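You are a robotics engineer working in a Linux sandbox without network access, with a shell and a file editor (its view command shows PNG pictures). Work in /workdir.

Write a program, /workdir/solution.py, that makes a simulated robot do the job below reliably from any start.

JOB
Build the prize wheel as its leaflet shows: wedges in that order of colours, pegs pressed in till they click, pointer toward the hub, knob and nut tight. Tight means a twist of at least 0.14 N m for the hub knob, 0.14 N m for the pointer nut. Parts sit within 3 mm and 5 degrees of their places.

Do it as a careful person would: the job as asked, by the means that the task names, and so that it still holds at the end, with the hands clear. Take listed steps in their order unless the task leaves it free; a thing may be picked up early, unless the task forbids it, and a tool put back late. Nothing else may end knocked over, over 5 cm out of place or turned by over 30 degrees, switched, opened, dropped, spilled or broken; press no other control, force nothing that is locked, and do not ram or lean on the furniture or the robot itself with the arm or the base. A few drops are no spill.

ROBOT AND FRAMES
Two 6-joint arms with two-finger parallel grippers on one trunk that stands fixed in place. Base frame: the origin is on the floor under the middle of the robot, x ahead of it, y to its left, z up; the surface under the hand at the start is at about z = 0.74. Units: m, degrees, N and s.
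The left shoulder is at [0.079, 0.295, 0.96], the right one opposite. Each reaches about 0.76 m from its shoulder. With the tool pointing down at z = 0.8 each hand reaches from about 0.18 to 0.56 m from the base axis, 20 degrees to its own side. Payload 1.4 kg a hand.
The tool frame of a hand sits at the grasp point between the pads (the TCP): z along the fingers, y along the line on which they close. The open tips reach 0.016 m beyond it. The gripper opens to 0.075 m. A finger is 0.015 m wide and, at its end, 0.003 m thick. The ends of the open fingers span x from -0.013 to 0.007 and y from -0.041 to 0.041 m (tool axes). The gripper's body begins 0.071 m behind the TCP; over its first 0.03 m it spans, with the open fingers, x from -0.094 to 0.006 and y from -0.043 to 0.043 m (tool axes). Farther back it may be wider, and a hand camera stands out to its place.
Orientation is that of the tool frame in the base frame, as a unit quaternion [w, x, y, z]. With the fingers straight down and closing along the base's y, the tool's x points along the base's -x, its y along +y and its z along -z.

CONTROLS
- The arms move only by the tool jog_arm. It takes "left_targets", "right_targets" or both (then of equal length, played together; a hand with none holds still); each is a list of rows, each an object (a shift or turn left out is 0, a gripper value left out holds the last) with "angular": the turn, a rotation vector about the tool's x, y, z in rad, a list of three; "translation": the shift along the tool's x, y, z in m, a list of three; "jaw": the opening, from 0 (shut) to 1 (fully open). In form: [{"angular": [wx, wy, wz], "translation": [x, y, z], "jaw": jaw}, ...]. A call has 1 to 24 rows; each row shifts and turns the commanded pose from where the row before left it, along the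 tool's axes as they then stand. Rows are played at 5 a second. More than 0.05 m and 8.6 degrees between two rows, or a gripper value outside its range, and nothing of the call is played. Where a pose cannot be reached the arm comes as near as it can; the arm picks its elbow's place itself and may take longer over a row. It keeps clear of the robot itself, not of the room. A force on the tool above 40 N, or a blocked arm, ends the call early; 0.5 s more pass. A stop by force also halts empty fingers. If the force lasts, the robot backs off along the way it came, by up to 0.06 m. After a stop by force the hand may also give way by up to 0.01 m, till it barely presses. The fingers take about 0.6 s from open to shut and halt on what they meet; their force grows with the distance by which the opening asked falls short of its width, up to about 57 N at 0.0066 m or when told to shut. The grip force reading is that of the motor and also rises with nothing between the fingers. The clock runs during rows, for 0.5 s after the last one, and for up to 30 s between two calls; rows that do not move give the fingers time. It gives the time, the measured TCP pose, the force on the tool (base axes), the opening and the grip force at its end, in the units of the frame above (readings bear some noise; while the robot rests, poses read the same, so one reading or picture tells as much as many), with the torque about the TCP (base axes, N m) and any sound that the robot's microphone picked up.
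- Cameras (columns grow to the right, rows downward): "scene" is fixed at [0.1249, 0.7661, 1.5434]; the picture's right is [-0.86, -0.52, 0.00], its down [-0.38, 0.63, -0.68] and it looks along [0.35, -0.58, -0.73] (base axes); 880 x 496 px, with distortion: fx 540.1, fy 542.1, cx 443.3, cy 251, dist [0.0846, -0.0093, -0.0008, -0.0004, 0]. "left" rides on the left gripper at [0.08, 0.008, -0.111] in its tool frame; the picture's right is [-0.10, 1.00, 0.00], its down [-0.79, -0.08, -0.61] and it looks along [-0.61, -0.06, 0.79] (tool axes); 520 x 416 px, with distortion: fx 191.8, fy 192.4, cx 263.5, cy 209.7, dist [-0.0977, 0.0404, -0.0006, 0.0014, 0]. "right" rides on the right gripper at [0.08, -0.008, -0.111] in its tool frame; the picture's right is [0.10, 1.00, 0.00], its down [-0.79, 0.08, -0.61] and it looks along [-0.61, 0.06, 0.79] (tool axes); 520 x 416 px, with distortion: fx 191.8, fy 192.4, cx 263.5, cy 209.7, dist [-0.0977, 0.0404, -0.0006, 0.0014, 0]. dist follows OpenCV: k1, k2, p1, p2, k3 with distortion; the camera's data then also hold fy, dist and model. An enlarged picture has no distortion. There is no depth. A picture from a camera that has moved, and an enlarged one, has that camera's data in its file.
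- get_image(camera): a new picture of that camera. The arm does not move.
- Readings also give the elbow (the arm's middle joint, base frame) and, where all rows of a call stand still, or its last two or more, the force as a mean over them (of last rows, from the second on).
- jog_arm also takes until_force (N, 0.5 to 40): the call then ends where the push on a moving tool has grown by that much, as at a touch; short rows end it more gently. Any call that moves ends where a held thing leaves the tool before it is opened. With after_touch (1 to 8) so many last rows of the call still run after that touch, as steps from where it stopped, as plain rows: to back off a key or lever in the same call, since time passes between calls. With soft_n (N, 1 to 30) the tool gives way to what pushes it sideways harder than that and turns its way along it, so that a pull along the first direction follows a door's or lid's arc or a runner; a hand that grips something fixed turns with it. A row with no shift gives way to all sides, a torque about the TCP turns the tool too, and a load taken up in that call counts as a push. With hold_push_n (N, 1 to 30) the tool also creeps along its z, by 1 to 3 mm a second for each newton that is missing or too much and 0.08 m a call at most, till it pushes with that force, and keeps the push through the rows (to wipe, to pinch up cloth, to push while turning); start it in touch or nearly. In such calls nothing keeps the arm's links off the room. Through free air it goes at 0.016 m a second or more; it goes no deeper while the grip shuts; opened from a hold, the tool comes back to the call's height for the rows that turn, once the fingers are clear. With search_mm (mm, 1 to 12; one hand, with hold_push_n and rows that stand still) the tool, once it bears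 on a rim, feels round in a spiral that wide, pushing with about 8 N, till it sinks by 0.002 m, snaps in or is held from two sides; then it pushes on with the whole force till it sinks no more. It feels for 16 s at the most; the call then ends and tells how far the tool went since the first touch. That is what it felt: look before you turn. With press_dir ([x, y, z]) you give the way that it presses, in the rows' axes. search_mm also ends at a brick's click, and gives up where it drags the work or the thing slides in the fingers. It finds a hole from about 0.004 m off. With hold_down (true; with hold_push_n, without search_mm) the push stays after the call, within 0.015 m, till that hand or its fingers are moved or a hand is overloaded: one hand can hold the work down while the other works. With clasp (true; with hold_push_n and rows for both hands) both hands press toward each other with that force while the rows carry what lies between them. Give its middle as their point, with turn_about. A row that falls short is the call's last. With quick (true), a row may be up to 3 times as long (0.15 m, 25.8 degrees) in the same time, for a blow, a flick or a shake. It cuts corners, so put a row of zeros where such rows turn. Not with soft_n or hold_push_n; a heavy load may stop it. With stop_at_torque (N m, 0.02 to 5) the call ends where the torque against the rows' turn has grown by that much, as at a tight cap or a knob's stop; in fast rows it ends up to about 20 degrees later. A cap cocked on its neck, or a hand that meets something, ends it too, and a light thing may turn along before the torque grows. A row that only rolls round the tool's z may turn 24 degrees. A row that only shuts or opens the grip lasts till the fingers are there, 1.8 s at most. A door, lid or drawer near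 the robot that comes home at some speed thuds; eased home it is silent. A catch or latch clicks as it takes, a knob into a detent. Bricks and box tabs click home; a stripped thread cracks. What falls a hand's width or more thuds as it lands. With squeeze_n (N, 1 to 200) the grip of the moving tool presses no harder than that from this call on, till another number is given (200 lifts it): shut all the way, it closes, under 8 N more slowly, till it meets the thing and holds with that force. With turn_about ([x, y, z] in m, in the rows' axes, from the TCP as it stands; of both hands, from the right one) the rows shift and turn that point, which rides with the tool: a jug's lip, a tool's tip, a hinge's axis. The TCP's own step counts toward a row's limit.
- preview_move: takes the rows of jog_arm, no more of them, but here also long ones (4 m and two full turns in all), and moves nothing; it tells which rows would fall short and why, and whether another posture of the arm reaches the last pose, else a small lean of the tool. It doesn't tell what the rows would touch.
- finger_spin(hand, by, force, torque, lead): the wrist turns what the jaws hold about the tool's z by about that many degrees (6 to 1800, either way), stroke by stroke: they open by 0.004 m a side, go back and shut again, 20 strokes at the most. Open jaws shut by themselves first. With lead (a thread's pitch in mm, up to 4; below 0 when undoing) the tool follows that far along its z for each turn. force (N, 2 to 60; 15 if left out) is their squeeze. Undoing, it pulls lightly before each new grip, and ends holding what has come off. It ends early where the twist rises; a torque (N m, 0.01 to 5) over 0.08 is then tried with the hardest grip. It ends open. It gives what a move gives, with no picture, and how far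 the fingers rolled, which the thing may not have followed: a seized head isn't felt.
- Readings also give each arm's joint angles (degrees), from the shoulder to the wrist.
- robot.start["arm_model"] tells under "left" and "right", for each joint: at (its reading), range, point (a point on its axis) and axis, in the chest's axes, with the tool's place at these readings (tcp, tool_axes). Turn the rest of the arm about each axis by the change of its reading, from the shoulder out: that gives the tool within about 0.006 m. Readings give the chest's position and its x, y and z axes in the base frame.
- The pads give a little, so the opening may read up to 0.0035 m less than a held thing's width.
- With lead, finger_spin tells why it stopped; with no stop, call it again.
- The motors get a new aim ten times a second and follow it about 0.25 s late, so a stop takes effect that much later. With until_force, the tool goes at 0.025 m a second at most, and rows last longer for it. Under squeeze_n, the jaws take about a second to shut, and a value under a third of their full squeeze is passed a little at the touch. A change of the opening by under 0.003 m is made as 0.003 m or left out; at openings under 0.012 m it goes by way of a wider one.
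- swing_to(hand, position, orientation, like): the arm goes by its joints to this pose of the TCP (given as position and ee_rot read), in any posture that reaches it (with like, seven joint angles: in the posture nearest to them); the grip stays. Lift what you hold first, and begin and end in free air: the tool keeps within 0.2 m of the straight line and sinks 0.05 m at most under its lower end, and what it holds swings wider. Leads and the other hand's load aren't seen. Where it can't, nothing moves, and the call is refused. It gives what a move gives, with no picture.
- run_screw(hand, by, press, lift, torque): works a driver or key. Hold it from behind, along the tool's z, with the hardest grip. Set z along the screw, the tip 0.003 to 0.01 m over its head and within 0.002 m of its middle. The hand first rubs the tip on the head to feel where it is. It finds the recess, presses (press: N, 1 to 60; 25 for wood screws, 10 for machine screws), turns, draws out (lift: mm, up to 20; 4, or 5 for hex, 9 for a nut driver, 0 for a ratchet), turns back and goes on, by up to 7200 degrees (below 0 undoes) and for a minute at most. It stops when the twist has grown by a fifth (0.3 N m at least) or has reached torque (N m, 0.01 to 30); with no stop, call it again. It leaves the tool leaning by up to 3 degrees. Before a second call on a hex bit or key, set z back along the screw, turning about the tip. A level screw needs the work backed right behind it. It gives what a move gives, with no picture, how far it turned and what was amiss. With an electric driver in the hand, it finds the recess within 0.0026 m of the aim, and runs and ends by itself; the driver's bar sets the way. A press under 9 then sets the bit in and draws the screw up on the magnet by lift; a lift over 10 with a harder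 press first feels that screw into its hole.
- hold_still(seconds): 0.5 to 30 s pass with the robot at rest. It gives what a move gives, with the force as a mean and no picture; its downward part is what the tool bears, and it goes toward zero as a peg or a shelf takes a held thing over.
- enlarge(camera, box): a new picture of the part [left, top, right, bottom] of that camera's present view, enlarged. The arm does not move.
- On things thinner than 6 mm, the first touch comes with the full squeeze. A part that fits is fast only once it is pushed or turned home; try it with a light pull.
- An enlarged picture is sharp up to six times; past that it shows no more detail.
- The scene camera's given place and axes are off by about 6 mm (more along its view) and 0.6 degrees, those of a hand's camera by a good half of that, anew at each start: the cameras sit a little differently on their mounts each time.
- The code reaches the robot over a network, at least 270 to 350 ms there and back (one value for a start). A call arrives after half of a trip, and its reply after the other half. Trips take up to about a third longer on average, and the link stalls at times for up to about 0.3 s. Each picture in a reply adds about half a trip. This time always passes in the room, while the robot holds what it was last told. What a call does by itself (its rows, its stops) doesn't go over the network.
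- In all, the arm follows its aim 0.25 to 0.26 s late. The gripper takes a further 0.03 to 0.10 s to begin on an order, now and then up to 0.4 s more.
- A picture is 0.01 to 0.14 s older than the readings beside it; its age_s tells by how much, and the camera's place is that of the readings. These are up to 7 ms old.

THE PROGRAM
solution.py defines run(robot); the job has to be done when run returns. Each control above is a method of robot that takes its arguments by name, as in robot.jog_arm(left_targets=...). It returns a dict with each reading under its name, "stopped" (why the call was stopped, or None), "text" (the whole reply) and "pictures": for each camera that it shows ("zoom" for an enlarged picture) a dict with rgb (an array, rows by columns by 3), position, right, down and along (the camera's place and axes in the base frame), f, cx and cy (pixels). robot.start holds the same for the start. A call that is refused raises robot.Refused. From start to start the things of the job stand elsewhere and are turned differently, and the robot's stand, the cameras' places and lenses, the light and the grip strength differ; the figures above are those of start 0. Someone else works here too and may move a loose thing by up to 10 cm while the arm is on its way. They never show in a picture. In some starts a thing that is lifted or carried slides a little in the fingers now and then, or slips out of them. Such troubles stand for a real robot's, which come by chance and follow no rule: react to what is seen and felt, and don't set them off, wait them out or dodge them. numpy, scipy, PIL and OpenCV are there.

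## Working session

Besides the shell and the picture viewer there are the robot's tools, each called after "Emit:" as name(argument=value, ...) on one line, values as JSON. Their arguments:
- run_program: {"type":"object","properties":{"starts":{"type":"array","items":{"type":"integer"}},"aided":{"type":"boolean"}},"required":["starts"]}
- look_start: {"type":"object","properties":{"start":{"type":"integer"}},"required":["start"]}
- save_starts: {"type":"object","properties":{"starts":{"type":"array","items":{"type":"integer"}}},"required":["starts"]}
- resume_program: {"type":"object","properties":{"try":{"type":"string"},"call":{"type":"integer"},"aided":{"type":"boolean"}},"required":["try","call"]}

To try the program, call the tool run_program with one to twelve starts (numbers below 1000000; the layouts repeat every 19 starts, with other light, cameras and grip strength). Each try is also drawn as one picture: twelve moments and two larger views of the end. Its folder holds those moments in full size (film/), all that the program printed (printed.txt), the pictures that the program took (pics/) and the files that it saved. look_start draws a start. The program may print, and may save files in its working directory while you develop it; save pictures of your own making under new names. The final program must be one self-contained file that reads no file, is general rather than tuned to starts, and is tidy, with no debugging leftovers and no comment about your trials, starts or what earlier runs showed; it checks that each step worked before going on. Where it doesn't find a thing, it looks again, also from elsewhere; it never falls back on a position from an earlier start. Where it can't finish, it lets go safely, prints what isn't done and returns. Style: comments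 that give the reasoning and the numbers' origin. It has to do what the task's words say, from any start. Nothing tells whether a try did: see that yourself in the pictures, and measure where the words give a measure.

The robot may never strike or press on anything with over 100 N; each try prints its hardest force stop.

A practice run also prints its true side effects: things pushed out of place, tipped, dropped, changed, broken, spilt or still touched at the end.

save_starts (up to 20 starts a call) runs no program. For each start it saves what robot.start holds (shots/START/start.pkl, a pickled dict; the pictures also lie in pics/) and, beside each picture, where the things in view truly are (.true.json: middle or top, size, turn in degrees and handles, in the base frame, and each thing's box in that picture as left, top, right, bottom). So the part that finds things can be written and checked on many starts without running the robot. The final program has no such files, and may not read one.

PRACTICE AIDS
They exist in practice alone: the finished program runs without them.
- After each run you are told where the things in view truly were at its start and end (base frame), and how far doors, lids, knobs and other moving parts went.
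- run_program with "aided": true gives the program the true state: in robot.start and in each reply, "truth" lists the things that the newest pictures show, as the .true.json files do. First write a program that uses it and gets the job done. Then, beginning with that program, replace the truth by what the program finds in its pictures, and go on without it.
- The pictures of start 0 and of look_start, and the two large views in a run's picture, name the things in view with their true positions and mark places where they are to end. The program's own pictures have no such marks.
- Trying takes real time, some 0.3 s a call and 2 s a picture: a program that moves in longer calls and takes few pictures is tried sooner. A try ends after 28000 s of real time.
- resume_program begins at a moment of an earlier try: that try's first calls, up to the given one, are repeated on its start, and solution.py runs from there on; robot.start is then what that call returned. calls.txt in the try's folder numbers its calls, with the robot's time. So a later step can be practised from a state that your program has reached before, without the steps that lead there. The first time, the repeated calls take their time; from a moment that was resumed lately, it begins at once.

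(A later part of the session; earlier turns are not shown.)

Emit:
run_program(starts=[135,97,173,192,211,230,249,85,180,199,218,237], aided=true)

```text
start 135: the program ran to its end; ended at 157 s after 65 calls; force stops 0; side effects: pw peg2 is still touched; picture: runs/057_start135/film.png
truly, at the start (base frame, m): wheel stand middle [0.59, 0.069, 0.79], turned -90.0 degrees; thrust bearing middle [0.48, 0.167, 0.746], turned 168.0 degrees; wheel disc middle [0.669, 0.304, 0.756], turned -95.0 degrees; prize wedge middle [0.613, -0.101, 0.746], turned 124.0 degrees; prize wedge middle [0.386, -0.237, 0.746], turned -22.0 degrees; prize wedge middle [0.532, -0.228, 0.746], turned -74.0 degrees; prize wedge middle [0.388, -0.131, 0.746], turned -75.0 degrees; prize wedge middle [0.655, -0.215, 0.746], turned 27.0 degrees; prize wedge middle [0.448, 0.038, 0.746], turned -88.0 degrees; hub collar middle [0.401, 0.096, 0.745], turned -2.0 degrees; pointer post middle [0.423, -0.058, 0.77], turned -167.0 degrees; pointer middle [0.509, 0.362, 0.745], turned -165.0 degrees; wheel peg middle [0.446, 0.553, 0.747], turned 62.0 degrees; wheel peg middle [0.497, 0.493, 0.747], turned 109.0 degrees; wheel peg middle [0.733, 0.167, 0.747], turned -63.0 degrees; wheel peg middle [0.547, 0.299, 0.747], turned 83.0 degrees
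truly, at the end (base frame, m): wheel stand middle [0.59, 0.069, 0.79], turned -90.0 degrees; thrust bearing middle [0.48, 0.167, 0.746], turned 168.0 degrees; wheel disc middle [0.669, 0.304, 0.756], turned -95.0 degrees; prize wedge middle [0.613, -0.101, 0.746], turned 124.0 degrees; prize wedge middle [0.386, -0.237, 0.746], turned -22.0 degrees; prize wedge middle [0.532, -0.228, 0.746], turned -74.0 degrees; prize wedge middle [0.388, -0.131, 0.746], turned -75.0 degrees; prize wedge middle [0.655, -0.215, 0.746], turned 27.0 degrees; prize wedge middle [0.448, 0.038, 0.746], turned -88.0 degrees; hub collar middle [0.401, 0.096, 0.745], turned -2.0 degrees; pointer post middle [0.423, -0.058, 0.77], turned -167.0 degrees; pointer middle [0.509, 0.362, 0.745], turned -165.0 degrees; wheel peg middle [0.446, 0.553, 0.747], turned 62.0 degrees; wheel peg middle [0.497, 0.493, 0.747], turned 109.0 degrees; wheel peg middle [0.746, 0.163, 0.747], turned -118.0 degrees; wheel peg middle [0.547, 0.299, 0.747], turned 83.0 degrees
the fingers did not close on the peg 6

start 97: the program ran to its end; ended at 170 s after 71 calls; force stops 0; side effects: none; picture: runs/057_start97/film.png
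truly, at the start (base frame, m): wheel stand middle [0.59, 0.069, 0.79], turned -90.0 degrees; thrust bearing middle [0.48, 0.167, 0.746], turned 168.0 degrees; wheel disc middle [0.669, 0.304, 0.756], turned -95.0 degrees; prize wedge middle [0.613, -0.101, 0.746], turned 124.0 degrees; prize wedge middle [0.386, -0.237, 0.746], turned -22.0 degrees; prize wedge middle [0.532, -0.228, 0.746], turned -74.0 degrees; prize wedge middle [0.388, -0.131, 0.746], turned -75.0 degrees; prize wedge middle [0.655, -0.214, 0.746], turned 27.0 degrees; prize wedge middle [0.448, 0.038, 0.746], turned -88.0 degrees; hub collar middle [0.401, 0.096, 0.745], turned -2.0 degrees; pointer post middle [0.423, -0.058, 0.77], turned -167.0 degrees; pointer middle [0.509, 0.362, 0.745], turned -165.0 degrees; wheel peg middle [0.446, 0.553, 0.747], turned 62.0 degrees; wheel peg middle [0.497, 0.493, 0.747], turned 109.0 degrees; wheel peg middle [0.733, 0.168, 0.747], turned -63.0 degrees; wheel peg middle [0.547, 0.299, 0.747], turned 83.0 degrees
truly, at the end (base frame, m): wheel stand middle [0.59, 0.069, 0.79], turned -90.0 degrees; thrust bearing middle [0.48, 0.167, 0.746], turned 168.0 degrees; wheel disc middle [0.669, 0.304, 0.756], turned -95.0 degrees; prize wedge middle [0.613, -0.101, 0.746], turned 124.0 degrees; prize wedge middle [0.386, -0.237, 0.746], turned -22.0 degrees; prize wedge middle [0.532, -0.228, 0.746], turned -74.0 degrees; prize wedge middle [0.388, -0.131, 0.746], turned -75.0 degrees; prize wedge middle [0.655, -0.214, 0.746], turned 27.0 degrees; prize wedge middle [0.448, 0.038, 0.746], turned -88.0 degrees; hub collar middle [0.401, 0.096, 0.745], turned -2.0 degrees; pointer post middle [0.423, -0.058, 0.77], turned -167.0 degrees; pointer middle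 [0.509, 0.362, 0.745], turned -165.0 degrees; wheel peg middle [0.446, 0.553, 0.747], turned 62.0 degrees; wheel peg middle [0.497, 0.493, 0.747], turned 109.0 degrees; wheel peg middle [0.477, 0.296, 0.747], turned -85.0 degrees; wheel peg middle [0.547, 0.299, 0.747], turned 83.0 degrees
OK

start 173: the program ran to its end; ended at 165 s after 67 calls; force stops 0; side effects: none; picture: runs/057_start173/film.png
truly, at the start (base frame, m): wheel stand middle [0.59, 0.069, 0.79], turned -90.0 degrees; thrust bearing middle [0.48, 0.167, 0.746], turned 168.0 degrees; wheel disc middle [0.669, 0.304, 0.756], turned -95.0 degrees; prize wedge middle [0.613, -0.101, 0.746], turned 124.0 degrees; prize wedge middle [0.386, -0.237, 0.746], turned -22.0 degrees; prize wedge middle [0.532, -0.228, 0.746], turned -74.0 degrees; prize wedge middle [0.388, -0.131, 0.746], turned -75.0 degrees; prize wedge middle [0.655, -0.215, 0.746], turned 27.0 degrees; prize wedge middle [0.448, 0.038, 0.746], turned -88.0 degrees; hub collar middle [0.401, 0.096, 0.745], turned -2.0 degrees; pointer post middle [0.423, -0.058, 0.77], turned -167.0 degrees; pointer middle [0.509, 0.362, 0.745], turned -165.0 degrees; wheel peg middle [0.446, 0.553, 0.747], turned 62.0 degrees; wheel peg middle [0.497, 0.493, 0.747], turned 109.0 degrees; wheel peg middle [0.733, 0.167, 0.747], turned -63.0 degrees; wheel peg middle [0.547, 0.299, 0.747], turned 83.0 degrees
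truly, at the end (base frame, m): wheel stand middle [0.59, 0.069, 0.79], turned -90.0 degrees; thrust bearing middle [0.48, 0.167, 0.746], turned 168.0 degrees; wheel disc middle [0.669, 0.304, 0.756], turned -95.0 degrees; prize wedge middle [0.613, -0.101, 0.746], turned 124.0 degrees; prize wedge middle [0.386, -0.237, 0.746], turned -22.0 degrees; prize wedge middle [0.532, -0.228, 0.746], turned -74.0 degrees; prize wedge middle [0.388, -0.131, 0.746], turned -75.0 degrees; prize wedge middle [0.655, -0.215, 0.746], turned 27.0 degrees; prize wedge middle [0.448, 0.038, 0.746], turned -88.0 degrees; hub collar middle [0.401, 0.096, 0.745], turned -2.0 degrees; pointer post middle [0.423, -0.058, 0.77], turned -167.0 degrees; pointer middle [0.509, 0.362, 0.745], turned -165.0 degrees; wheel peg middle [0.446, 0.553, 0.747], turned 62.0 degrees; wheel peg middle [0.497, 0.493, 0.747], turned 109.0 degrees; wheel peg middle [0.755, 0.059, 0.75], turned 83.0 degrees; wheel peg middle [0.547, 0.299, 0.747], turned 83.0 degrees
the fingers did not close on the peg 6

start 192: the program ran to its end; ended at 194 s after 77 calls; force stops 0; side effects: none; picture: runs/057_start192/film.png
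truly, at the start (base frame, m): wheel stand middle [0.59, 0.069, 0.79], turned -90.0 degrees; thrust bearing middle [0.48, 0.167, 0.746], turned 168.0 degrees; wheel disc middle [0.669, 0.304, 0.756], turned -95.0 degrees; prize wedge middle [0.613, -0.101, 0.746], turned 124.0 degrees; prize wedge middle [0.386, -0.237, 0.746], turned -22.0 degrees; prize wedge middle [0.532, -0.228, 0.746], turned -74.0 degrees; prize wedge middle [0.388, -0.131, 0.746], turned -75.0 degrees; prize wedge middle [0.655, -0.215, 0.746], turned 27.0 degrees; prize wedge middle [0.448, 0.038, 0.746], turned -88.0 degrees; hub collar middle [0.401, 0.096, 0.745], turned -2.0 degrees; pointer post middle [0.423, -0.058, 0.77], turned -167.0 degrees; pointer middle [0.509, 0.362, 0.745], turned -165.0 degrees; wheel peg middle [0.446, 0.553, 0.747], turned 62.0 degrees; wheel peg middle [0.497, 0.493, 0.747], turned 109.0 degrees; wheel peg middle [0.733, 0.167, 0.747], turned -63.0 degrees; wheel peg middle [0.547, 0.299, 0.747], turned 83.0 degrees
truly, at the end (base frame, m): wheel stand middle [0.59, 0.069, 0.79], turned -90.0 degrees; thrust bearing middle [0.48, 0.167, 0.746], turned 168.0 degrees; wheel disc middle [0.669, 0.304, 0.756], turned -95.0 degrees; prize wedge middle [0.613, -0.101, 0.746], turned 124.0 degrees; prize wedge middle [0.386, -0.237, 0.746], turned -22.0 degrees; prize wedge middle [0.532, -0.228, 0.746], turned -74.0 degrees; prize wedge middle [0.388, -0.131, 0.746], turned -75.0 degrees; prize wedge middle [0.655, -0.215, 0.746], turned 27.0 degrees; prize wedge middle [0.448, 0.038, 0.746], turned -88.0 degrees; hub collar middle [0.401, 0.096, 0.745], turned -2.0 degrees; pointer post middle [0.423, -0.058, 0.77], turned -167.0 degrees; pointer middle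 [0.509, 0.362, 0.745], turned -165.0 degrees; wheel peg middle [0.446, 0.553, 0.747], turned 62.0 degrees; wheel peg middle [0.497, 0.493, 0.747], turned 109.0 degrees; wheel peg middle [0.46, 0.113, 0.747], turned -125.0 degrees; wheel peg middle [0.547, 0.299, 0.747], turned 83.0 degrees
OK

start 211: the program ran to its end; ended at 178 s after 72 calls; force stops 0; side effects: none; picture: runs/057_start211/film.png
truly, at the start (base frame, m): wheel stand middle [0.59, 0.069, 0.79], turned -90.0 degrees; thrust bearing middle [0.48, 0.167, 0.746], turned 168.0 degrees; wheel disc middle [0.669, 0.304, 0.756], turned -95.0 degrees; prize wedge middle [0.613, -0.101, 0.746], turned 124.0 degrees; prize wedge middle [0.386, -0.237, 0.746], turned -22.0 degrees; prize wedge middle [0.532, -0.228, 0.746], turned -74.0 degrees; prize wedge middle [0.388, -0.131, 0.746], turned -75.0 degrees; prize wedge middle [0.655, -0.215, 0.746], turned 27.0 degrees; prize wedge middle [0.448, 0.038, 0.746], turned -88.0 degrees; hub collar middle [0.401, 0.096, 0.745], turned -2.0 degrees; pointer post middle [0.423, -0.058, 0.77], turned -167.0 degrees; pointer middle [0.509, 0.362, 0.745], turned -165.0 degrees; wheel peg middle [0.446, 0.553, 0.747], turned 62.0 degrees; wheel peg middle [0.497, 0.493, 0.747], turned 109.0 degrees; wheel peg middle [0.733, 0.167, 0.747], turned -63.0 degrees; wheel peg middle [0.547, 0.299, 0.747], turned 83.0 degrees
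truly, at the end (base frame, m): wheel stand middle [0.59, 0.069, 0.79], turned -90.0 degrees; thrust bearing middle [0.48, 0.167, 0.746], turned 168.0 degrees; wheel disc middle [0.669, 0.304, 0.756], turned -95.0 degrees; prize wedge middle [0.613, -0.101, 0.746], turned 124.0 degrees; prize wedge middle [0.386, -0.237, 0.746], turned -22.0 degrees; prize wedge middle [0.532, -0.228, 0.746], turned -74.0 degrees; prize wedge middle [0.388, -0.131, 0.746], turned -75.0 degrees; prize wedge middle [0.655, -0.215, 0.746], turned 27.0 degrees; prize wedge middle [0.448, 0.038, 0.746], turned -88.0 degrees; hub collar middle [0.401, 0.096, 0.745], turned -2.0 degrees; pointer post middle [0.423, -0.058, 0.77], turned -167.0 degrees; pointer middle [0.509, 0.362, 0.745], turned -165.0 degrees; wheel peg middle [0.478, 0.295, 0.747], turned -79.0 degrees; wheel peg middle [0.547, 0.299, 0.747], turned 83.0 degrees; wheel peg middle [0.354, 0.282, 0.747], turned 55.0 degrees; wheel peg middle [0.526, -0.128, 0.747], turned -119.0 degrees
OK

start 230: the program ran to its end; ended at 171 s after 71 calls; force stops 0; side effects: none; picture: runs/057_start230/film.png
truly, at the start (base frame, m): wheel stand middle [0.59, 0.069, 0.79], turned -90.0 degrees; thrust bearing middle [0.48, 0.167, 0.746], turned 168.0 degrees; wheel disc middle [0.669, 0.304, 0.756], turned -95.0 degrees; prize wedge middle [0.613, -0.101, 0.746], turned 124.0 degrees; prize wedge middle [0.386, -0.237, 0.746], turned -22.0 degrees; prize wedge middle [0.532, -0.228, 0.746], turned -74.0 degrees; prize wedge middle [0.388, -0.131, 0.746], turned -75.0 degrees; prize wedge middle [0.655, -0.215, 0.746], turned 27.0 degrees; prize wedge middle [0.448, 0.038, 0.746], turned -88.0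 degrees; hub collar middle [0.401, 0.096, 0.745], turned -2.0 degrees; pointer post middle [0.423, -0.058, 0.77], turned -167.0 degrees; pointer middle [0.509, 0.362, 0.745], turned -165.0 degrees; wheel peg middle [0.446, 0.553, 0.747], turned 62.0 degrees; wheel peg middle [0.497, 0.493, 0.747], turned 109.0 degrees; wheel peg middle [0.733, 0.167, 0.747], turned -63.0 degrees; wheel peg middle [0.547, 0.299, 0.747], turned 83.0 degrees
truly, at the end (base frame, m): wheel stand middle [0.59, 0.069, 0.79], turned -90.0 degrees; thrust bearing middle [0.48, 0.167, 0.746], turned 168.0 degrees; wheel disc middle [0.669, 0.304, 0.756], turned -95.0 degrees; prize wedge middle [0.613, -0.101, 0.746], turned 124.0 degrees; prize wedge middle [0.386, -0.237, 0.746], turned -22.0 degrees; prize wedge middle [0.532, -0.228, 0.746], turned -74.0 degrees; prize wedge middle [0.388, -0.131, 0.746], turned -75.0 degrees; prize wedge middle [0.655, -0.215, 0.746], turned 27.0 degrees; prize wedge middle [0.448, 0.038, 0.746], turned -88.0 degrees; hub collar middle [0.401, 0.096, 0.745], turned -2.0 degrees; pointer post middle [0.423, -0.058, 0.77], turned -167.0 degrees; pointer middle [0.509, 0.362, 0.745], turned -165.0 degrees; wheel peg middle [0.446, 0.553, 0.747], turned 62.0 degrees; wheel peg middle [0.497, 0.493, 0.747], turned 109.0 degrees; wheel peg middle [0.461, 0.111, 0.747], turned -119.0 degrees; wheel peg middle [0.547, 0.299, 0.747], turned 83.0 degrees
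OK

start 249: the program ran to its end; ended at 176 s after 72 calls; force stops 0; side effects: none; picture: runs/057_start249/film.png
truly, at the start (base frame, m): wheel stand middle [0.59, 0.069, 0.79], turned -90.0 degrees; thrust bearing middle [0.48, 0.167, 0.746], turned 168.0 degrees; wheel disc middle [0.669, 0.304, 0.756], turned -95.0 degrees; prize wedge middle [0.613, -0.101, 0.746], turned 124.0 degrees; prize wedge middle [0.386, -0.237, 0.746], turned -22.0 degrees; prize wedge middle [0.532, -0.228, 0.746], turned -74.0 degrees; prize wedge middle [0.388, -0.131, 0.746], turned -75.0 degrees; prize wedge middle [0.655, -0.215, 0.746], turned 27.0 degrees; prize wedge middle [0.448, 0.038, 0.746], turned -88.0 degrees; hub collar middle [0.401, 0.096, 0.745], turned -2.0 degrees; pointer post middle [0.423, -0.058, 0.77], turned -167.0 degrees; pointer middle [0.509, 0.362, 0.745], turned -165.0 degrees; wheel peg middle [0.446, 0.553, 0.747], turned 62.0 degrees; wheel peg middle [0.497, 0.493, 0.747], turned 109.0 degrees; wheel peg middle [0.733, 0.167, 0.747], turned -63.0 degrees; wheel peg middle [0.547, 0.299, 0.747], turned 83.0 degrees
truly, at the end (base frame, m): wheel stand middle [0.59, 0.069, 0.79], turned -90.0 degrees; thrust bearing middle [0.48, 0.167, 0.746], turned 168.0 degrees; wheel disc middle [0.669, 0.304, 0.756], turned -95.0 degrees; prize wedge middle [0.613, -0.101, 0.746], turned 124.0 degrees; prize wedge middle [0.386, -0.237, 0.746], turned -22.0 degrees; prize wedge middle [0.532, -0.228, 0.746], turned -74.0 degrees; prize wedge middle [0.388, -0.131, 0.746], turned -75.0 degrees; prize wedge middle [0.655, -0.215, 0.746], turned 27.0 degrees; prize wedge middle [0.448, 0.038, 0.746], turned -88.0 degrees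; hub collar middle [0.401, 0.096, 0.745], turned -2.0 degrees; pointer post middle [0.423, -0.058, 0.77], turned -167.0 degrees; pointer middle [0.509, 0.362, 0.745], turned -165.0 degrees; wheel peg middle [0.446, 0.553, 0.747], turned 62.0 degrees; wheel peg middle [0.497, 0.493, 0.747], turned 109.0 degrees; wheel peg middle [0.476, 0.297, 0.747], turned -84.0 degrees; wheel peg middle [0.547, 0.299, 0.747], turned 83.0 degrees
OK

start 85: the program ran to its end; ended at 590 s after 223 calls; force stops 0; side effects: none; picture: runs/057_start85/film.png
truly, at the start (base frame, m): wheel stand middle [0.64, -0.081, 0.79], turned -90.0 degrees; thrust bearing middle [0.737, -0.155, 0.746], turned 175.0 degrees; wheel disc middle [0.691, 0.161, 0.756], turned 62.0 degrees; prize wedge middle [0.666, -0.261, 0.746], turned -170.0 degrees; prize wedge middle [0.474, -0.348, 0.746], turned 4.0 degrees; prize wedge middle [0.583, -0.374, 0.746], turned 165.0 degrees; prize wedge middle [0.489, -0.23, 0.746], turned 58.0 degrees; prize wedge middle [0.677, -0.386, 0.746], turned 179.0 degrees; prize wedge middle [0.581, -0.258, 0.746], turned -179.0 degrees; hub collar middle [0.408, -0.219, 0.745], turned 104.0 degrees; pointer post middle [0.437, -0.075, 0.77], turned 151.0 degrees; pointer middle [0.519, 0.091, 0.745], turned -94.0 degrees; wheel peg middle [0.424, 0.283, 0.747], turned 160.0 degrees; wheel peg middle [0.495, -0.076, 0.747], turned -67.0 degrees; wheel peg middle [0.489, 0.216, 0.747], turned 24.0 degrees; wheel peg middle [0.533, 0.176, 0.747], turned 152.0 degrees
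truly, at the end (base frame, m): wheel stand middle [0.462, -0.142, 0.79], turned -89.0 degrees; thrust bearing middle [0.737, -0.155, 0.746], turned 175.0 degrees; wheel disc middle [0.691, 0.161, 0.756], turned 62.0 degrees; prize wedge middle [0.666, -0.261, 0.746], turned -170.0 degrees; prize wedge middle [0.474, -0.348, 0.746], turned 4.0 degrees; prize wedge middle [0.583, -0.374, 0.746], turned 165.0 degrees; prize wedge middle [0.531, 0.306, 0.746], turned 60.0 degrees; prize wedge middle [0.677, -0.386, 0.746], turned 179.0 degrees; prize wedge middle [0.581, -0.258, 0.746], turned -179.0 degrees; hub collar middle [0.533, -0.321, 0.745], turned 79.0 degrees; pointer post middle [0.501, -0.272, 0.77], turned 152.0 degrees; pointer middle [0.519, 0.091, 0.745], turned -94.0 degrees; wheel peg middle [0.424, 0.283, 0.747], turned 160.0 degrees; wheel peg middle [0.446, 0.38, 0.747], turned -170.0 degrees; wheel peg middle [0.489, 0.216, 0.747], turned 24.0 degrees; wheel peg middle [0.533, 0.176, 0.747], turned 152.0 degrees
the right arm was stopped at 152 s: stopped in row 5 (right hand): the held thing left the tool; the commanded pose is now the measured one
OK

start 180: the program ran to its end; ended at 515 s after 199 calls; force stops 0; side effects: none; picture: runs/057_start180/film.png
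truly, at the start (base frame, m): wheel stand middle [0.64, -0.081, 0.79], turned -90.0 degrees; thrust bearing middle [0.737, -0.155, 0.746], turned 175.0 degrees; wheel disc middle [0.691, 0.161, 0.756], turned 62.0 degrees; prize wedge middle [0.666, -0.261, 0.746], turned -170.0 degrees; prize wedge middle [0.474, -0.348, 0.746], turned 4.0 degrees; prize wedge middle [0.583, -0.374, 0.746], turned 165.0 degrees; prize wedge middle [0.489, -0.23, 0.746], turned 58.0 degrees; prize wedge middle [0.677, -0.386, 0.746], turned 179.0 degrees; prize wedge middle [0.581, -0.258, 0.746], turned -179.0 degrees; hub collar middle [0.408, -0.219, 0.745], turned 104.0 degrees; pointer post middle [0.437, -0.075, 0.77], turned 151.0 degrees; pointer middle [0.519, 0.091, 0.745], turned -94.0 degrees; wheel peg middle [0.424, 0.283, 0.747], turned 160.0 degrees; wheel peg middle [0.495, -0.076, 0.747], turned -67.0 degrees; wheel peg middle [0.489, 0.216, 0.747], turned 24.0 degrees; wheel peg middle [0.533, 0.176, 0.747], turned 152.0 degrees
truly, at the end (base frame, m): wheel stand middle [0.462, -0.144, 0.79], turned -87.0 degrees; wheel disc middle [0.691, 0.161, 0.756], turned 62.0 degrees; prize wedge middle [0.666, -0.261, 0.746], turned -170.0 degrees; prize wedge middle [0.474, -0.348, 0.746], turned 4.0 degrees; prize wedge middle [0.583, -0.374, 0.746], turned 165.0 degrees; prize wedge middle [0.577, 0.061, 0.746], turned 100.0 degrees; prize wedge middle [0.677, -0.386, 0.746], turned 179.0 degrees; prize wedge middle [0.581, -0.258, 0.746], turned -179.0 degrees; hub collar middle [0.534, -0.324, 0.745], turned 104.0 degrees; pointer post middle [0.449, -0.284, 0.77], turned 157.0 degrees; pointer middle [0.519, 0.091, 0.745], turned -94.0 degrees; wheel peg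 middle [0.424, 0.283, 0.747], turned 160.0 degrees; wheel peg middle [0.473, 0.37, 0.747], turned 10.0 degrees; wheel peg middle [0.489, 0.216, 0.747], turned 24.0 degrees; wheel peg middle [0.533, 0.176, 0.747], turned 152.0 degrees; wheel peg middle [0.429, -0.381, 0.747], turned 9.0 degrees
OK

start 199: the program ran to its end; ended at 542 s after 207 calls; force stops 0; side effects: none; picture: runs/057_start199/film.png
truly, at the start (base frame, m): wheel stand middle [0.64, -0.081, 0.79], turned -90.0 degrees; thrust bearing middle [0.737, -0.155, 0.746], turned 175.0 degrees; wheel disc middle [0.691, 0.161, 0.756], turned 62.0 degrees; prize wedge middle [0.666, -0.261, 0.746], turned -170.0 degrees; prize wedge middle [0.474, -0.348, 0.746], turned 4.0 degrees; prize wedge middle [0.583, -0.374, 0.746], turned 165.0 degrees; prize wedge middle [0.489, -0.23, 0.746], turned 58.0 degrees; prize wedge middle [0.677, -0.386, 0.746], turned 179.0 degrees; prize wedge middle [0.581, -0.258, 0.746], turned -179.0 degrees; hub collar middle [0.408, -0.219, 0.745], turned 104.0 degrees; pointer post middle [0.437, -0.075, 0.77], turned 151.0 degrees; pointer middle [0.519, 0.091, 0.745], turned -94.0 degrees; wheel peg middle [0.424, 0.283, 0.747], turned 160.0 degrees; wheel peg middle [0.495, -0.076, 0.747], turned -67.0 degrees; wheel peg middle [0.489, 0.216, 0.747], turned 24.0 degrees; wheel peg middle [0.533, 0.176, 0.747], turned 152.0 degrees
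truly, at the end (base frame, m): wheel stand middle [0.461, -0.143, 0.79], turned -89.0 degrees; thrust bearing middle [0.737, -0.155, 0.746], turned 175.0 degrees; wheel disc middle [0.691, 0.161, 0.756], turned 62.0 degrees; prize wedge middle [0.666, -0.261, 0.746], turned -170.0 degrees; prize wedge middle [0.474, -0.348, 0.746], turned 4.0 degrees; prize wedge middle [0.583, -0.374, 0.746], turned 165.0 degrees; prize wedge middle [0.565, 0.063, 0.746], turned 40.0 degrees; prize wedge middle [0.677, -0.386, 0.746], turned 179.0 degrees; prize wedge middle [0.581, -0.258, 0.746], turned -179.0 degrees; hub collar middle [0.531, -0.334, 0.745], turned 109.0 degrees; pointer post middle [0.521, -0.284, 0.77], turned 146.0 degrees; pointer middle [0.519, 0.091, 0.745], turned -94.0 degrees; wheel peg middle [0.424, 0.283, 0.747], turned 160.0 degrees; wheel peg middle [0.473, 0.369, 0.747], turned 10.0 degrees; wheel peg middle [0.489, 0.216, 0.747], turned 24.0 degrees; wheel peg middle [0.533, 0.176, 0.747], turned 152.0 degrees
the right arm was stopped at 152 s: stopped in row 5 (right hand): the held thing left the tool; the commanded pose is now the measured one
OK

start 218: the program ran to its end; ended at 492 s after 199 calls; force stops 0; side effects: none; picture: runs/057_start218/film.png
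truly, at the start (base frame, m): wheel stand middle [0.64, -0.081, 0.79], turned -90.0 degrees; thrust bearing middle [0.737, -0.155, 0.746], turned 175.0 degrees; wheel disc middle [0.691, 0.161, 0.756], turned 62.0 degrees; prize wedge middle [0.666, -0.261, 0.746], turned -170.0 degrees; prize wedge middle [0.474, -0.348, 0.746], turned 4.0 degrees; prize wedge middle [0.583, -0.374, 0.746], turned 165.0 degrees; prize wedge middle [0.489, -0.23, 0.746], turned 58.0 degrees; prize wedge middle [0.677, -0.386, 0.746], turned 179.0 degrees; prize wedge middle [0.581, -0.258, 0.746], turned -179.0 degrees; hub collar middle [0.408, -0.219, 0.745], turned 104.0 degrees; pointer post middle [0.437, -0.075, 0.77], turned 151.0 degrees; pointer middle [0.519, 0.091, 0.745], turned -94.0 degrees; wheel peg middle [0.424, 0.283, 0.747], turned 160.0 degrees; wheel peg middle [0.495, -0.076, 0.747], turned -67.0 degrees; wheel peg middle [0.489, 0.216, 0.747], turned 24.0 degrees; wheel peg middle [0.533, 0.176, 0.747], turned 152.0 degrees
truly, at the end (base frame, m): wheel stand middle [0.459, -0.152, 0.79], turned -86.0 degrees; thrust bearing middle [0.737, -0.155, 0.746], turned 175.0 degrees; wheel disc middle [0.691, 0.161, 0.756], turned 62.0 degrees; prize wedge middle [0.666, -0.261, 0.746], turned -170.0 degrees; prize wedge middle [0.474, -0.348, 0.746], turned 4.0 degrees; prize wedge middle [0.583, -0.374, 0.746], turned 165.0 degrees; prize wedge middle [0.576, 0.061, 0.746], turned 101.0 degrees; prize wedge middle [0.677, -0.386, 0.746], turned 179.0 degrees; prize wedge middle [0.581, -0.258, 0.746], turned -179.0 degrees; hub collar middle [0.52, -0.304, 0.745], turned 65.0 degrees; pointer post middle [0.456, -0.283, 0.77], turned 156.0 degrees; pointer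 middle [0.519, 0.091, 0.745], turned -94.0 degrees; wheel peg middle [0.424, 0.283, 0.747], turned 160.0 degrees; wheel peg middle [0.472, 0.37, 0.747], turned 10.0 degrees; wheel peg middle [0.489, 0.216, 0.747], turned 24.0 degrees; wheel peg middle [0.533, 0.176, 0.747], turned 152.0 degrees
the right arm was stopped at 149 s: stopped in row 7 (right hand): the held thing left the tool; the commanded pose is now the measured one
OK

start 237: the program ran to its end; ended at 615 s after 238 calls; force stops 0; side effects: none; picture: runs/057_start237/film.png
truly, at the start (base frame, m): wheel stand middle [0.64, -0.081, 0.79], turned -90.0 degrees; thrust bearing middle [0.737, -0.155, 0.746], turned 175.0 degrees; wheel disc middle [0.691, 0.161, 0.756], turned 62.0 degrees; prize wedge middle [0.666, -0.26, 0.746], turned -170.0 degrees; prize wedge middle [0.474, -0.348, 0.746], turned 4.0 degrees; prize wedge middle [0.583, -0.373, 0.746], turned 165.0 degrees; prize wedge middle [0.489, -0.23, 0.746], turned 58.0 degrees; prize wedge middle [0.677, -0.386, 0.746], turned 179.0 degrees; prize wedge middle [0.581, -0.258, 0.746], turned -179.0 degrees; hub collar middle [0.408, -0.218, 0.745], turned 104.0 degrees; pointer post middle [0.437, -0.075, 0.77], turned 151.0 degrees; pointer middle [0.519, 0.091, 0.745], turned -94.0 degrees; wheel peg middle [0.424, 0.283, 0.747], turned 160.0 degrees; wheel peg middle [0.495, -0.075, 0.747], turned -67.0 degrees; wheel peg middle [0.489, 0.216, 0.747], turned 24.0 degrees; wheel peg middle [0.532, 0.177, 0.747], turned 152.0 degrees
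truly, at the end (base frame, m): wheel stand middle [0.462, -0.153, 0.79], turned -85.0 degrees; thrust bearing middle [0.737, -0.155, 0.746], turned 175.0 degrees; wheel disc middle [0.691, 0.161, 0.756], turned 62.0 degrees; prize wedge middle [0.666, -0.26, 0.746], turned -170.0 degrees; prize wedge middle [0.474, -0.348, 0.746], turned 4.0 degrees; prize wedge middle [0.583, -0.373, 0.746], turned 165.0 degrees; prize wedge middle [0.55, 0.283, 0.746], turned 60.0 degrees; prize wedge middle [0.677, -0.386, 0.746], turned 179.0 degrees; prize wedge middle [0.581, -0.258, 0.746], turned -179.0 degrees; hub collar middle [0.522, -0.301, 0.745], turned 103.0 degrees; pointer post middle [0.455, -0.281, 0.77], turned 143.0 degrees; pointer middle [0.519, 0.091, 0.745], turned -94.0 degrees; wheel peg middle [0.424, 0.283, 0.747], turned 160.0 degrees; wheel peg middle [0.489, 0.361, 0.747], turned 9.0 degrees; wheel peg middle [0.489, 0.216, 0.747], turned 24.0 degrees; wheel peg middle [0.532, 0.177, 0.747], turned 152.0 degrees
the orange wedge is not where it was
the fingers did not close on the peg 6
```

```bash
cd /workdir; for s in 135 173 97 192 211 230 249 85 180 199 218 237; do echo == $s; awk '/PLAN peg/{b=""} {b=b"\n"$0} END{print b}' runs/057_start$s/log.txt | grep -E "PLAN|spot|settle|reach|gap|T peg|held|SLID|change" | grep -v "~ settle" | head -12 | cut -c1-110; done
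```

```text
== 135
#55 PLAN peg 6 left cost 16.04 final False tilt 50.00 width 8.00 span 39.43
#60 spot peg 6 q 0.89 merit 0.81 [-0.0 0.1 0.7] [1.7 0.8 1.4]
#62 settle [-1.1 0.3 -1.2] trim [-0.1 0.0 0.0] [0.4 -0.3 0.9]
#63 reach peg 6 [1.0 -0.0 3.7]
#64 settle [1.3 -0.2 1.7] trim [-0.1 0.2 -0.0] [-0.7 -0.1 -0.5]
#65 T peg(746,163,7 y-118 t87)
#65 gap 0.00 of 8.00
== 173
#55 PLAN peg 6 left cost 16.19 final False tilt 50.00 width 8.00 span 39.43
#60 spot peg 6 q 0.91 merit 0.85 [-0.0 0.0 -0.7] [1.7 -3.2 1.4]
#62 settle [-0.5 1.2 -4.5] trim [-0.1 -0.3 -0.1] [0.4 -0.5 3.0]
#63 settle [-0.9 0.3 -2.2] trim [-0.2 -0.4 -0.1] [1.0 -0.6 4.3]
#64 reach peg 6 [1.3 -0.1 6.3]
#65 settle [1.5 -0.3 5.6] trim [-0.0 0.1 -0.2] [-0.3 -0.4 -0.4]
#66 settle [0.3 -0.8 0.9] trim [0.1 0.1 -0.1] [-0.5 0.1 -0.9]
#67 T peg(755,59,10 y83 t91)
#67 gap 0.00 of 8.00
== 97
#55 PLAN peg 6 left cost 15.85 final False tilt 50.00 width 8.00 span 39.43
#60 spot peg 6 q 0.88 merit 0.77 [0.0 -0.0 -0.8] [2.7 0.6 1.5]
#62 settle [0.4 -0.3 0.0] trim [0.1 -0.2 -0.0] [0.6 0.1 2.0]
#63 reach peg 6 [-0.5 0.0 1.4]
#64 T peg(738,165,7 y-140 t89)
#64 gap 6.50 of 8.00
#65 ~ T peg(479,293,36 y-126 t88)
#66 ~ T peg(477,296,31 y-119 t88)
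#67 held peg 6 q 0.78 merit 0.00 [0.4 -1.1 -0.6] [0.2 -0.3 0.4]
#67   change in tool axes [0.2 -1.1 0.7] [-0.4 -0.3 -0.1] gap 6.50
#68 ~ T peg(476,297,14 y-101 t89)
#69 ~ T peg(477,297,7 y-105 t89)
== 192
#55 PLAN peg 6 left cost 15.96 final False tilt 50.00 width 8.00 span 39.43
#60 spot peg 6 q 0.87 merit 0.75 [-0.0 0.1 0.6] [2.4 -0.2 1.1]
#62 settle [-1.1 0.3 -5.3] trim [-0.1 -0.1 0.1] [0.3 -0.1 0.9]
#63 settle [2.4 -0.8 2.8] trim [0.0 0.0 0.0] [-1.2 0.4 -0.7]
#64 settle [-1.7 0.6 -1.9] trim [0.0 0.0 0.0] [-0.5 0.2 0.1]
#65 settle [-1.6 0.7 -2.1] trim [-0.0 -0.0 0.0] [0.1 -0.1 1.0]
#66 settle [0.1 0.4 0.6] trim [-0.1 -0.0 0.0] [0.0 -0.2 0.8]
#67 reach peg 6 [1.4 0.1 5.4]
#68 settle [-1.8 0.6 -1.1] trim [-0.2 -0.4 -0.1] [1.5 -0.6 1.9]
#69 settle [-0.0 -0.4 1.0] trim [-0.0 -0.3 0.0] [1.5 -0.3 1.3]
#70 T peg(740,163,12 y-141 t85)
#70 gap 6.70 of 8.00
== 211
#55 PLAN peg 6 left cost 16.07 final False tilt 50.00 width 8.00 span 39.43
#60 spot peg 6 q 0.92 merit 0.84 [-0.0 0.0 1.5] [2.7 -0.9 1.8]
#62 settle [0.9 -0.9 -1.7] trim [0.1 -0.1 -0.1] [-0.3 0.2 2.2]
#63 reach peg 6 [-0.9 -0.2 2.7]
#64 settle [-0.9 0.2 0.4] trim [0.0 -0.1 -0.0] [0.4 0.0 1.9]
#65 T peg(739,168,7 y-134 t88)
#65 gap 6.70 of 8.00
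#66 ~ T peg(478,295,35 y-126 t87)
#67 ~ T peg(473,298,28 y-112 t88)
#68 held peg 6 q 0.66 merit 0.00 [-0.1 -1.0 0.2] [-0.4 0.1 -0.9]
#68   change in tool axes [-0.1 -1.0 -0.1] [0.9 0.1 0.3] gap 6.70
#69 ~ T peg(475,298,13 y-107 t88)
== 230
#55 PLAN peg 6 left cost 16.02 final False tilt 50.00 width 8.00 span 39.43
#60 spot peg 6 q 0.87 merit 0.77 [-0.0 0.0 0.7] [2.3 -0.2 1.6]
#62 settle [0.3 0.3 0.8] trim [-0.0 -0.4 -0.1] [1.4 -0.4 3.7]
#63 reach peg 6 [-1.5 0.6 0.7]
#64 T peg(739,168,7 y-133 t89)
#64 gap 6.40 of 8.00
#65 ~ T peg(467,116,37 y-169 t88)
#66 ~ T peg(461,114,31 y-171 t89)
#67 held peg 6 q 0.56 merit 0.00 [-1.4 -1.9 -0.2] [-0.3 0.2 -0.4]
#67   change in tool axes [0.1 -2.3 0.3] [0.5 -0.0 -0.1] gap 6.40
#68 ~ T peg(461,114,14 y-57 t91)
#69 ~ T peg(462,114,7 y-166 t90)
== 249
#55 PLAN peg 6 left cost 15.98 final False tilt 50.00 width 8.00 span 39.43
#60 spot peg 6 q 0.91 merit 0.83 [-0.0 0.1 0.2] [2.5 -1.5 1.4]
#62 settle [-0.4 -0.1 0.6] trim [-0.1 -0.3 0.0] [1.0 -0.2 2.2]
#63 reach peg 6 [2.3 -0.6 6.2]
#64 settle [-0.7 0.1 0.0] trim [0.0 -0.4 -0.1] [1.6 -0.2 2.3]
#65 T peg(738,166,7 y-106 t90)
#65 gap 6.60 of 8.00
#66 ~ T peg(478,295,35 y-93 t89)
#67 ~ T peg(474,297,27 y-87 t90)
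#68 held peg 6 q 0.84 merit 0.00 [-0.2 1.1 0.2] [0.1 0.4 -0.1]
#68   change in tool axes [-0.1 1.1 -0.3] [0.0 0.4 0.1] gap 6.60
#69 ~ T peg(474,297,12 y-95 t89)
== 85
#203 PLAN peg 6 right cost 13.16 final False tilt 50.00 width 37.00 span 37.00
#206 spot peg 6 q 0.82 merit 0.70 [0.0 0.0 1.1] [1.8 -0.4 1.3]
#208 settle [-1.9 -0.4 -4.9] trim [0.2 -0.7 0.0] [2.3 1.4 7.0]
#209 settle [3.5 1.3 12.7] trim [-0.0 -0.1 0.0] [0.2 0.7 -0.6]
#210 settle [-1.3 -0.6 -5.2] trim [0.0 -0.2 0.1] [0.7 0.9 1.5]
#211 settle [-3.1 -1.3 -7.1] trim [0.2 -0.5 0.0] [1.9 1.4 4.4]
#212 settle [3.5 1.4 10.2] trim [0.1 -0.2 0.0] [0.8 1.0 1.3]
#213 settle [-0.5 -0.3 -2.8] trim [0.1 -0.3 0.0] [1.0 1.1 2.2]
#214 reach peg 6 [2.0 0.3 4.1]
#215 settle [0.2 -0.1 -2.3] trim [0.1 -0.2 0.0] [0.8 1.2 4.2]
#216 gap 36.10 of 37.00
#219 held peg 6 q 0.72 merit 0.00 [-0.8 0.2 0.1] [-0.4 -1.3 -1.1]
== 180
#180 PLAN peg 6 right cost 13.33 final False tilt 50.00 width 37.00 span 37.00
#183 spot peg 6 q 0.83 merit 0.68 [0.0 0.0 -1.1] [1.1 2.1 0.7]
#185 settle [2.3 0.5 5.3] trim [-0.2 0.7 -0.0] [-2.4 -0.5 -7.6]
#186 settle [-3.9 -1.6 -8.8] trim [0.0 0.1 0.0] [-0.1 0.4 -2.3]
#187 settle [-1.5 -1.0 -7.3] trim [0.1 -0.1 0.1] [0.5 0.8 0.6]
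#188 settle [-0.6 -0.7 -3.9] trim [0.2 -0.1 0.1] [0.7 1.1 2.2]
#189 settle [0.1 0.2 0.3] trim [0.2 -0.1 0.1] [0.7 1.0 2.1]
#190 reach peg 6 [-0.4 0.3 3.4]
#191 settle [-1.1 0.1 -2.2] trim [0.1 -0.3 0.1] [1.6 0.9 4.0]
#192 gap 36.00 of 37.00
#195 held peg 6 q 0.74 merit 0.00 [-0.4 0.2 -0.3] [0.9 -1.2 1.6]
#195   change in tool axes [0.5 0.1 -0.1] [-1.9 -1.0 -0.2] gap 36.00
== 199
#186 PLAN peg 6 right cost 13.34 final False tilt 50.00 width 37.00 span 37.00
#189 spot peg 6 q 0.84 merit 0.67 [-0.0 -0.0 0.3] [3.0 0.2 2.4]
#191 settle [-3.8 -0.7 -7.9] trim [0.1 -0.7 -0.1] [3.4 0.4 8.3]
#192 settle [5.1 1.4 7.8] trim [-0.1 -0.2 -0.1] [0.3 -0.5 3.6]
#193 settle [-3.7 -1.4 -5.1] trim [0.1 -0.6 -0.0] [1.8 0.1 5.6]
#194 settle [-1.0 -1.2 -4.9] trim [0.1 -0.7 -0.0] [2.3 0.4 7.6]
#195 settle [1.7 0.2 6.0] trim [0.1 -0.5 -0.0] [1.7 0.3 5.8]
#196 settle [-2.2 -0.9 -6.9] trim [0.2 -0.7 -0.0] [2.4 0.6 7.9]
#197 reach peg 6 [3.8 0.8 12.0]
#198 settle [2.8 1.1 8.1] trim [-0.0 -0.1 -0.1] [-0.0 -0.3 1.0]
#199 settle [-1.4 -0.4 -3.0] trim [0.0 -0.3 -0.1] [0.8 -0.1 2.9]
#200 gap 35.90 of 37.00
== 218
#185 PLAN peg 6 right cost 13.31 final False tilt 50.00 width 37.00 span 37.00
#188 spot peg 6 q 0.85 merit 0.73 [-0.0 -0.0 0.9] [2.3 -1.4 2.7]
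#190 settle [-0.6 -0.8 -2.3] trim [-0.0 -0.3 -0.1] [1.3 0.7 4.3]
#191 reach peg 6 [-1.6 -0.6 0.6]
#192 gap 36.00 of 37.00
#195 held peg 6 q 0.87 merit 0.00 [0.3 0.0 0.3] [0.3 0.5 1.1]
#195   change in tool axes [-0.4 -0.0 0.1] [-1.0 0.4 -0.4] gap 36.00
== 237
#230 PLAN peg 6 right cost 13.35 final False tilt 50.00 width 37.00 span 37.00
#233 spot peg 6 q 0.83 merit 0.69 [0.0 -0.0 1.1] [2.4 0.7 2.1]
#235 settle [-1.9 -1.4 -5.3] trim [0.2 -0.5 0.1] [1.9 1.0 4.8]
#236 settle [1.4 -0.3 0.4] trim [0.1 -0.3 0.1] [1.1 1.0 4.5]
#237 reach peg 6 [-0.7 -0.9 -0.5]
#238 gap 0.00 of 37.00
```

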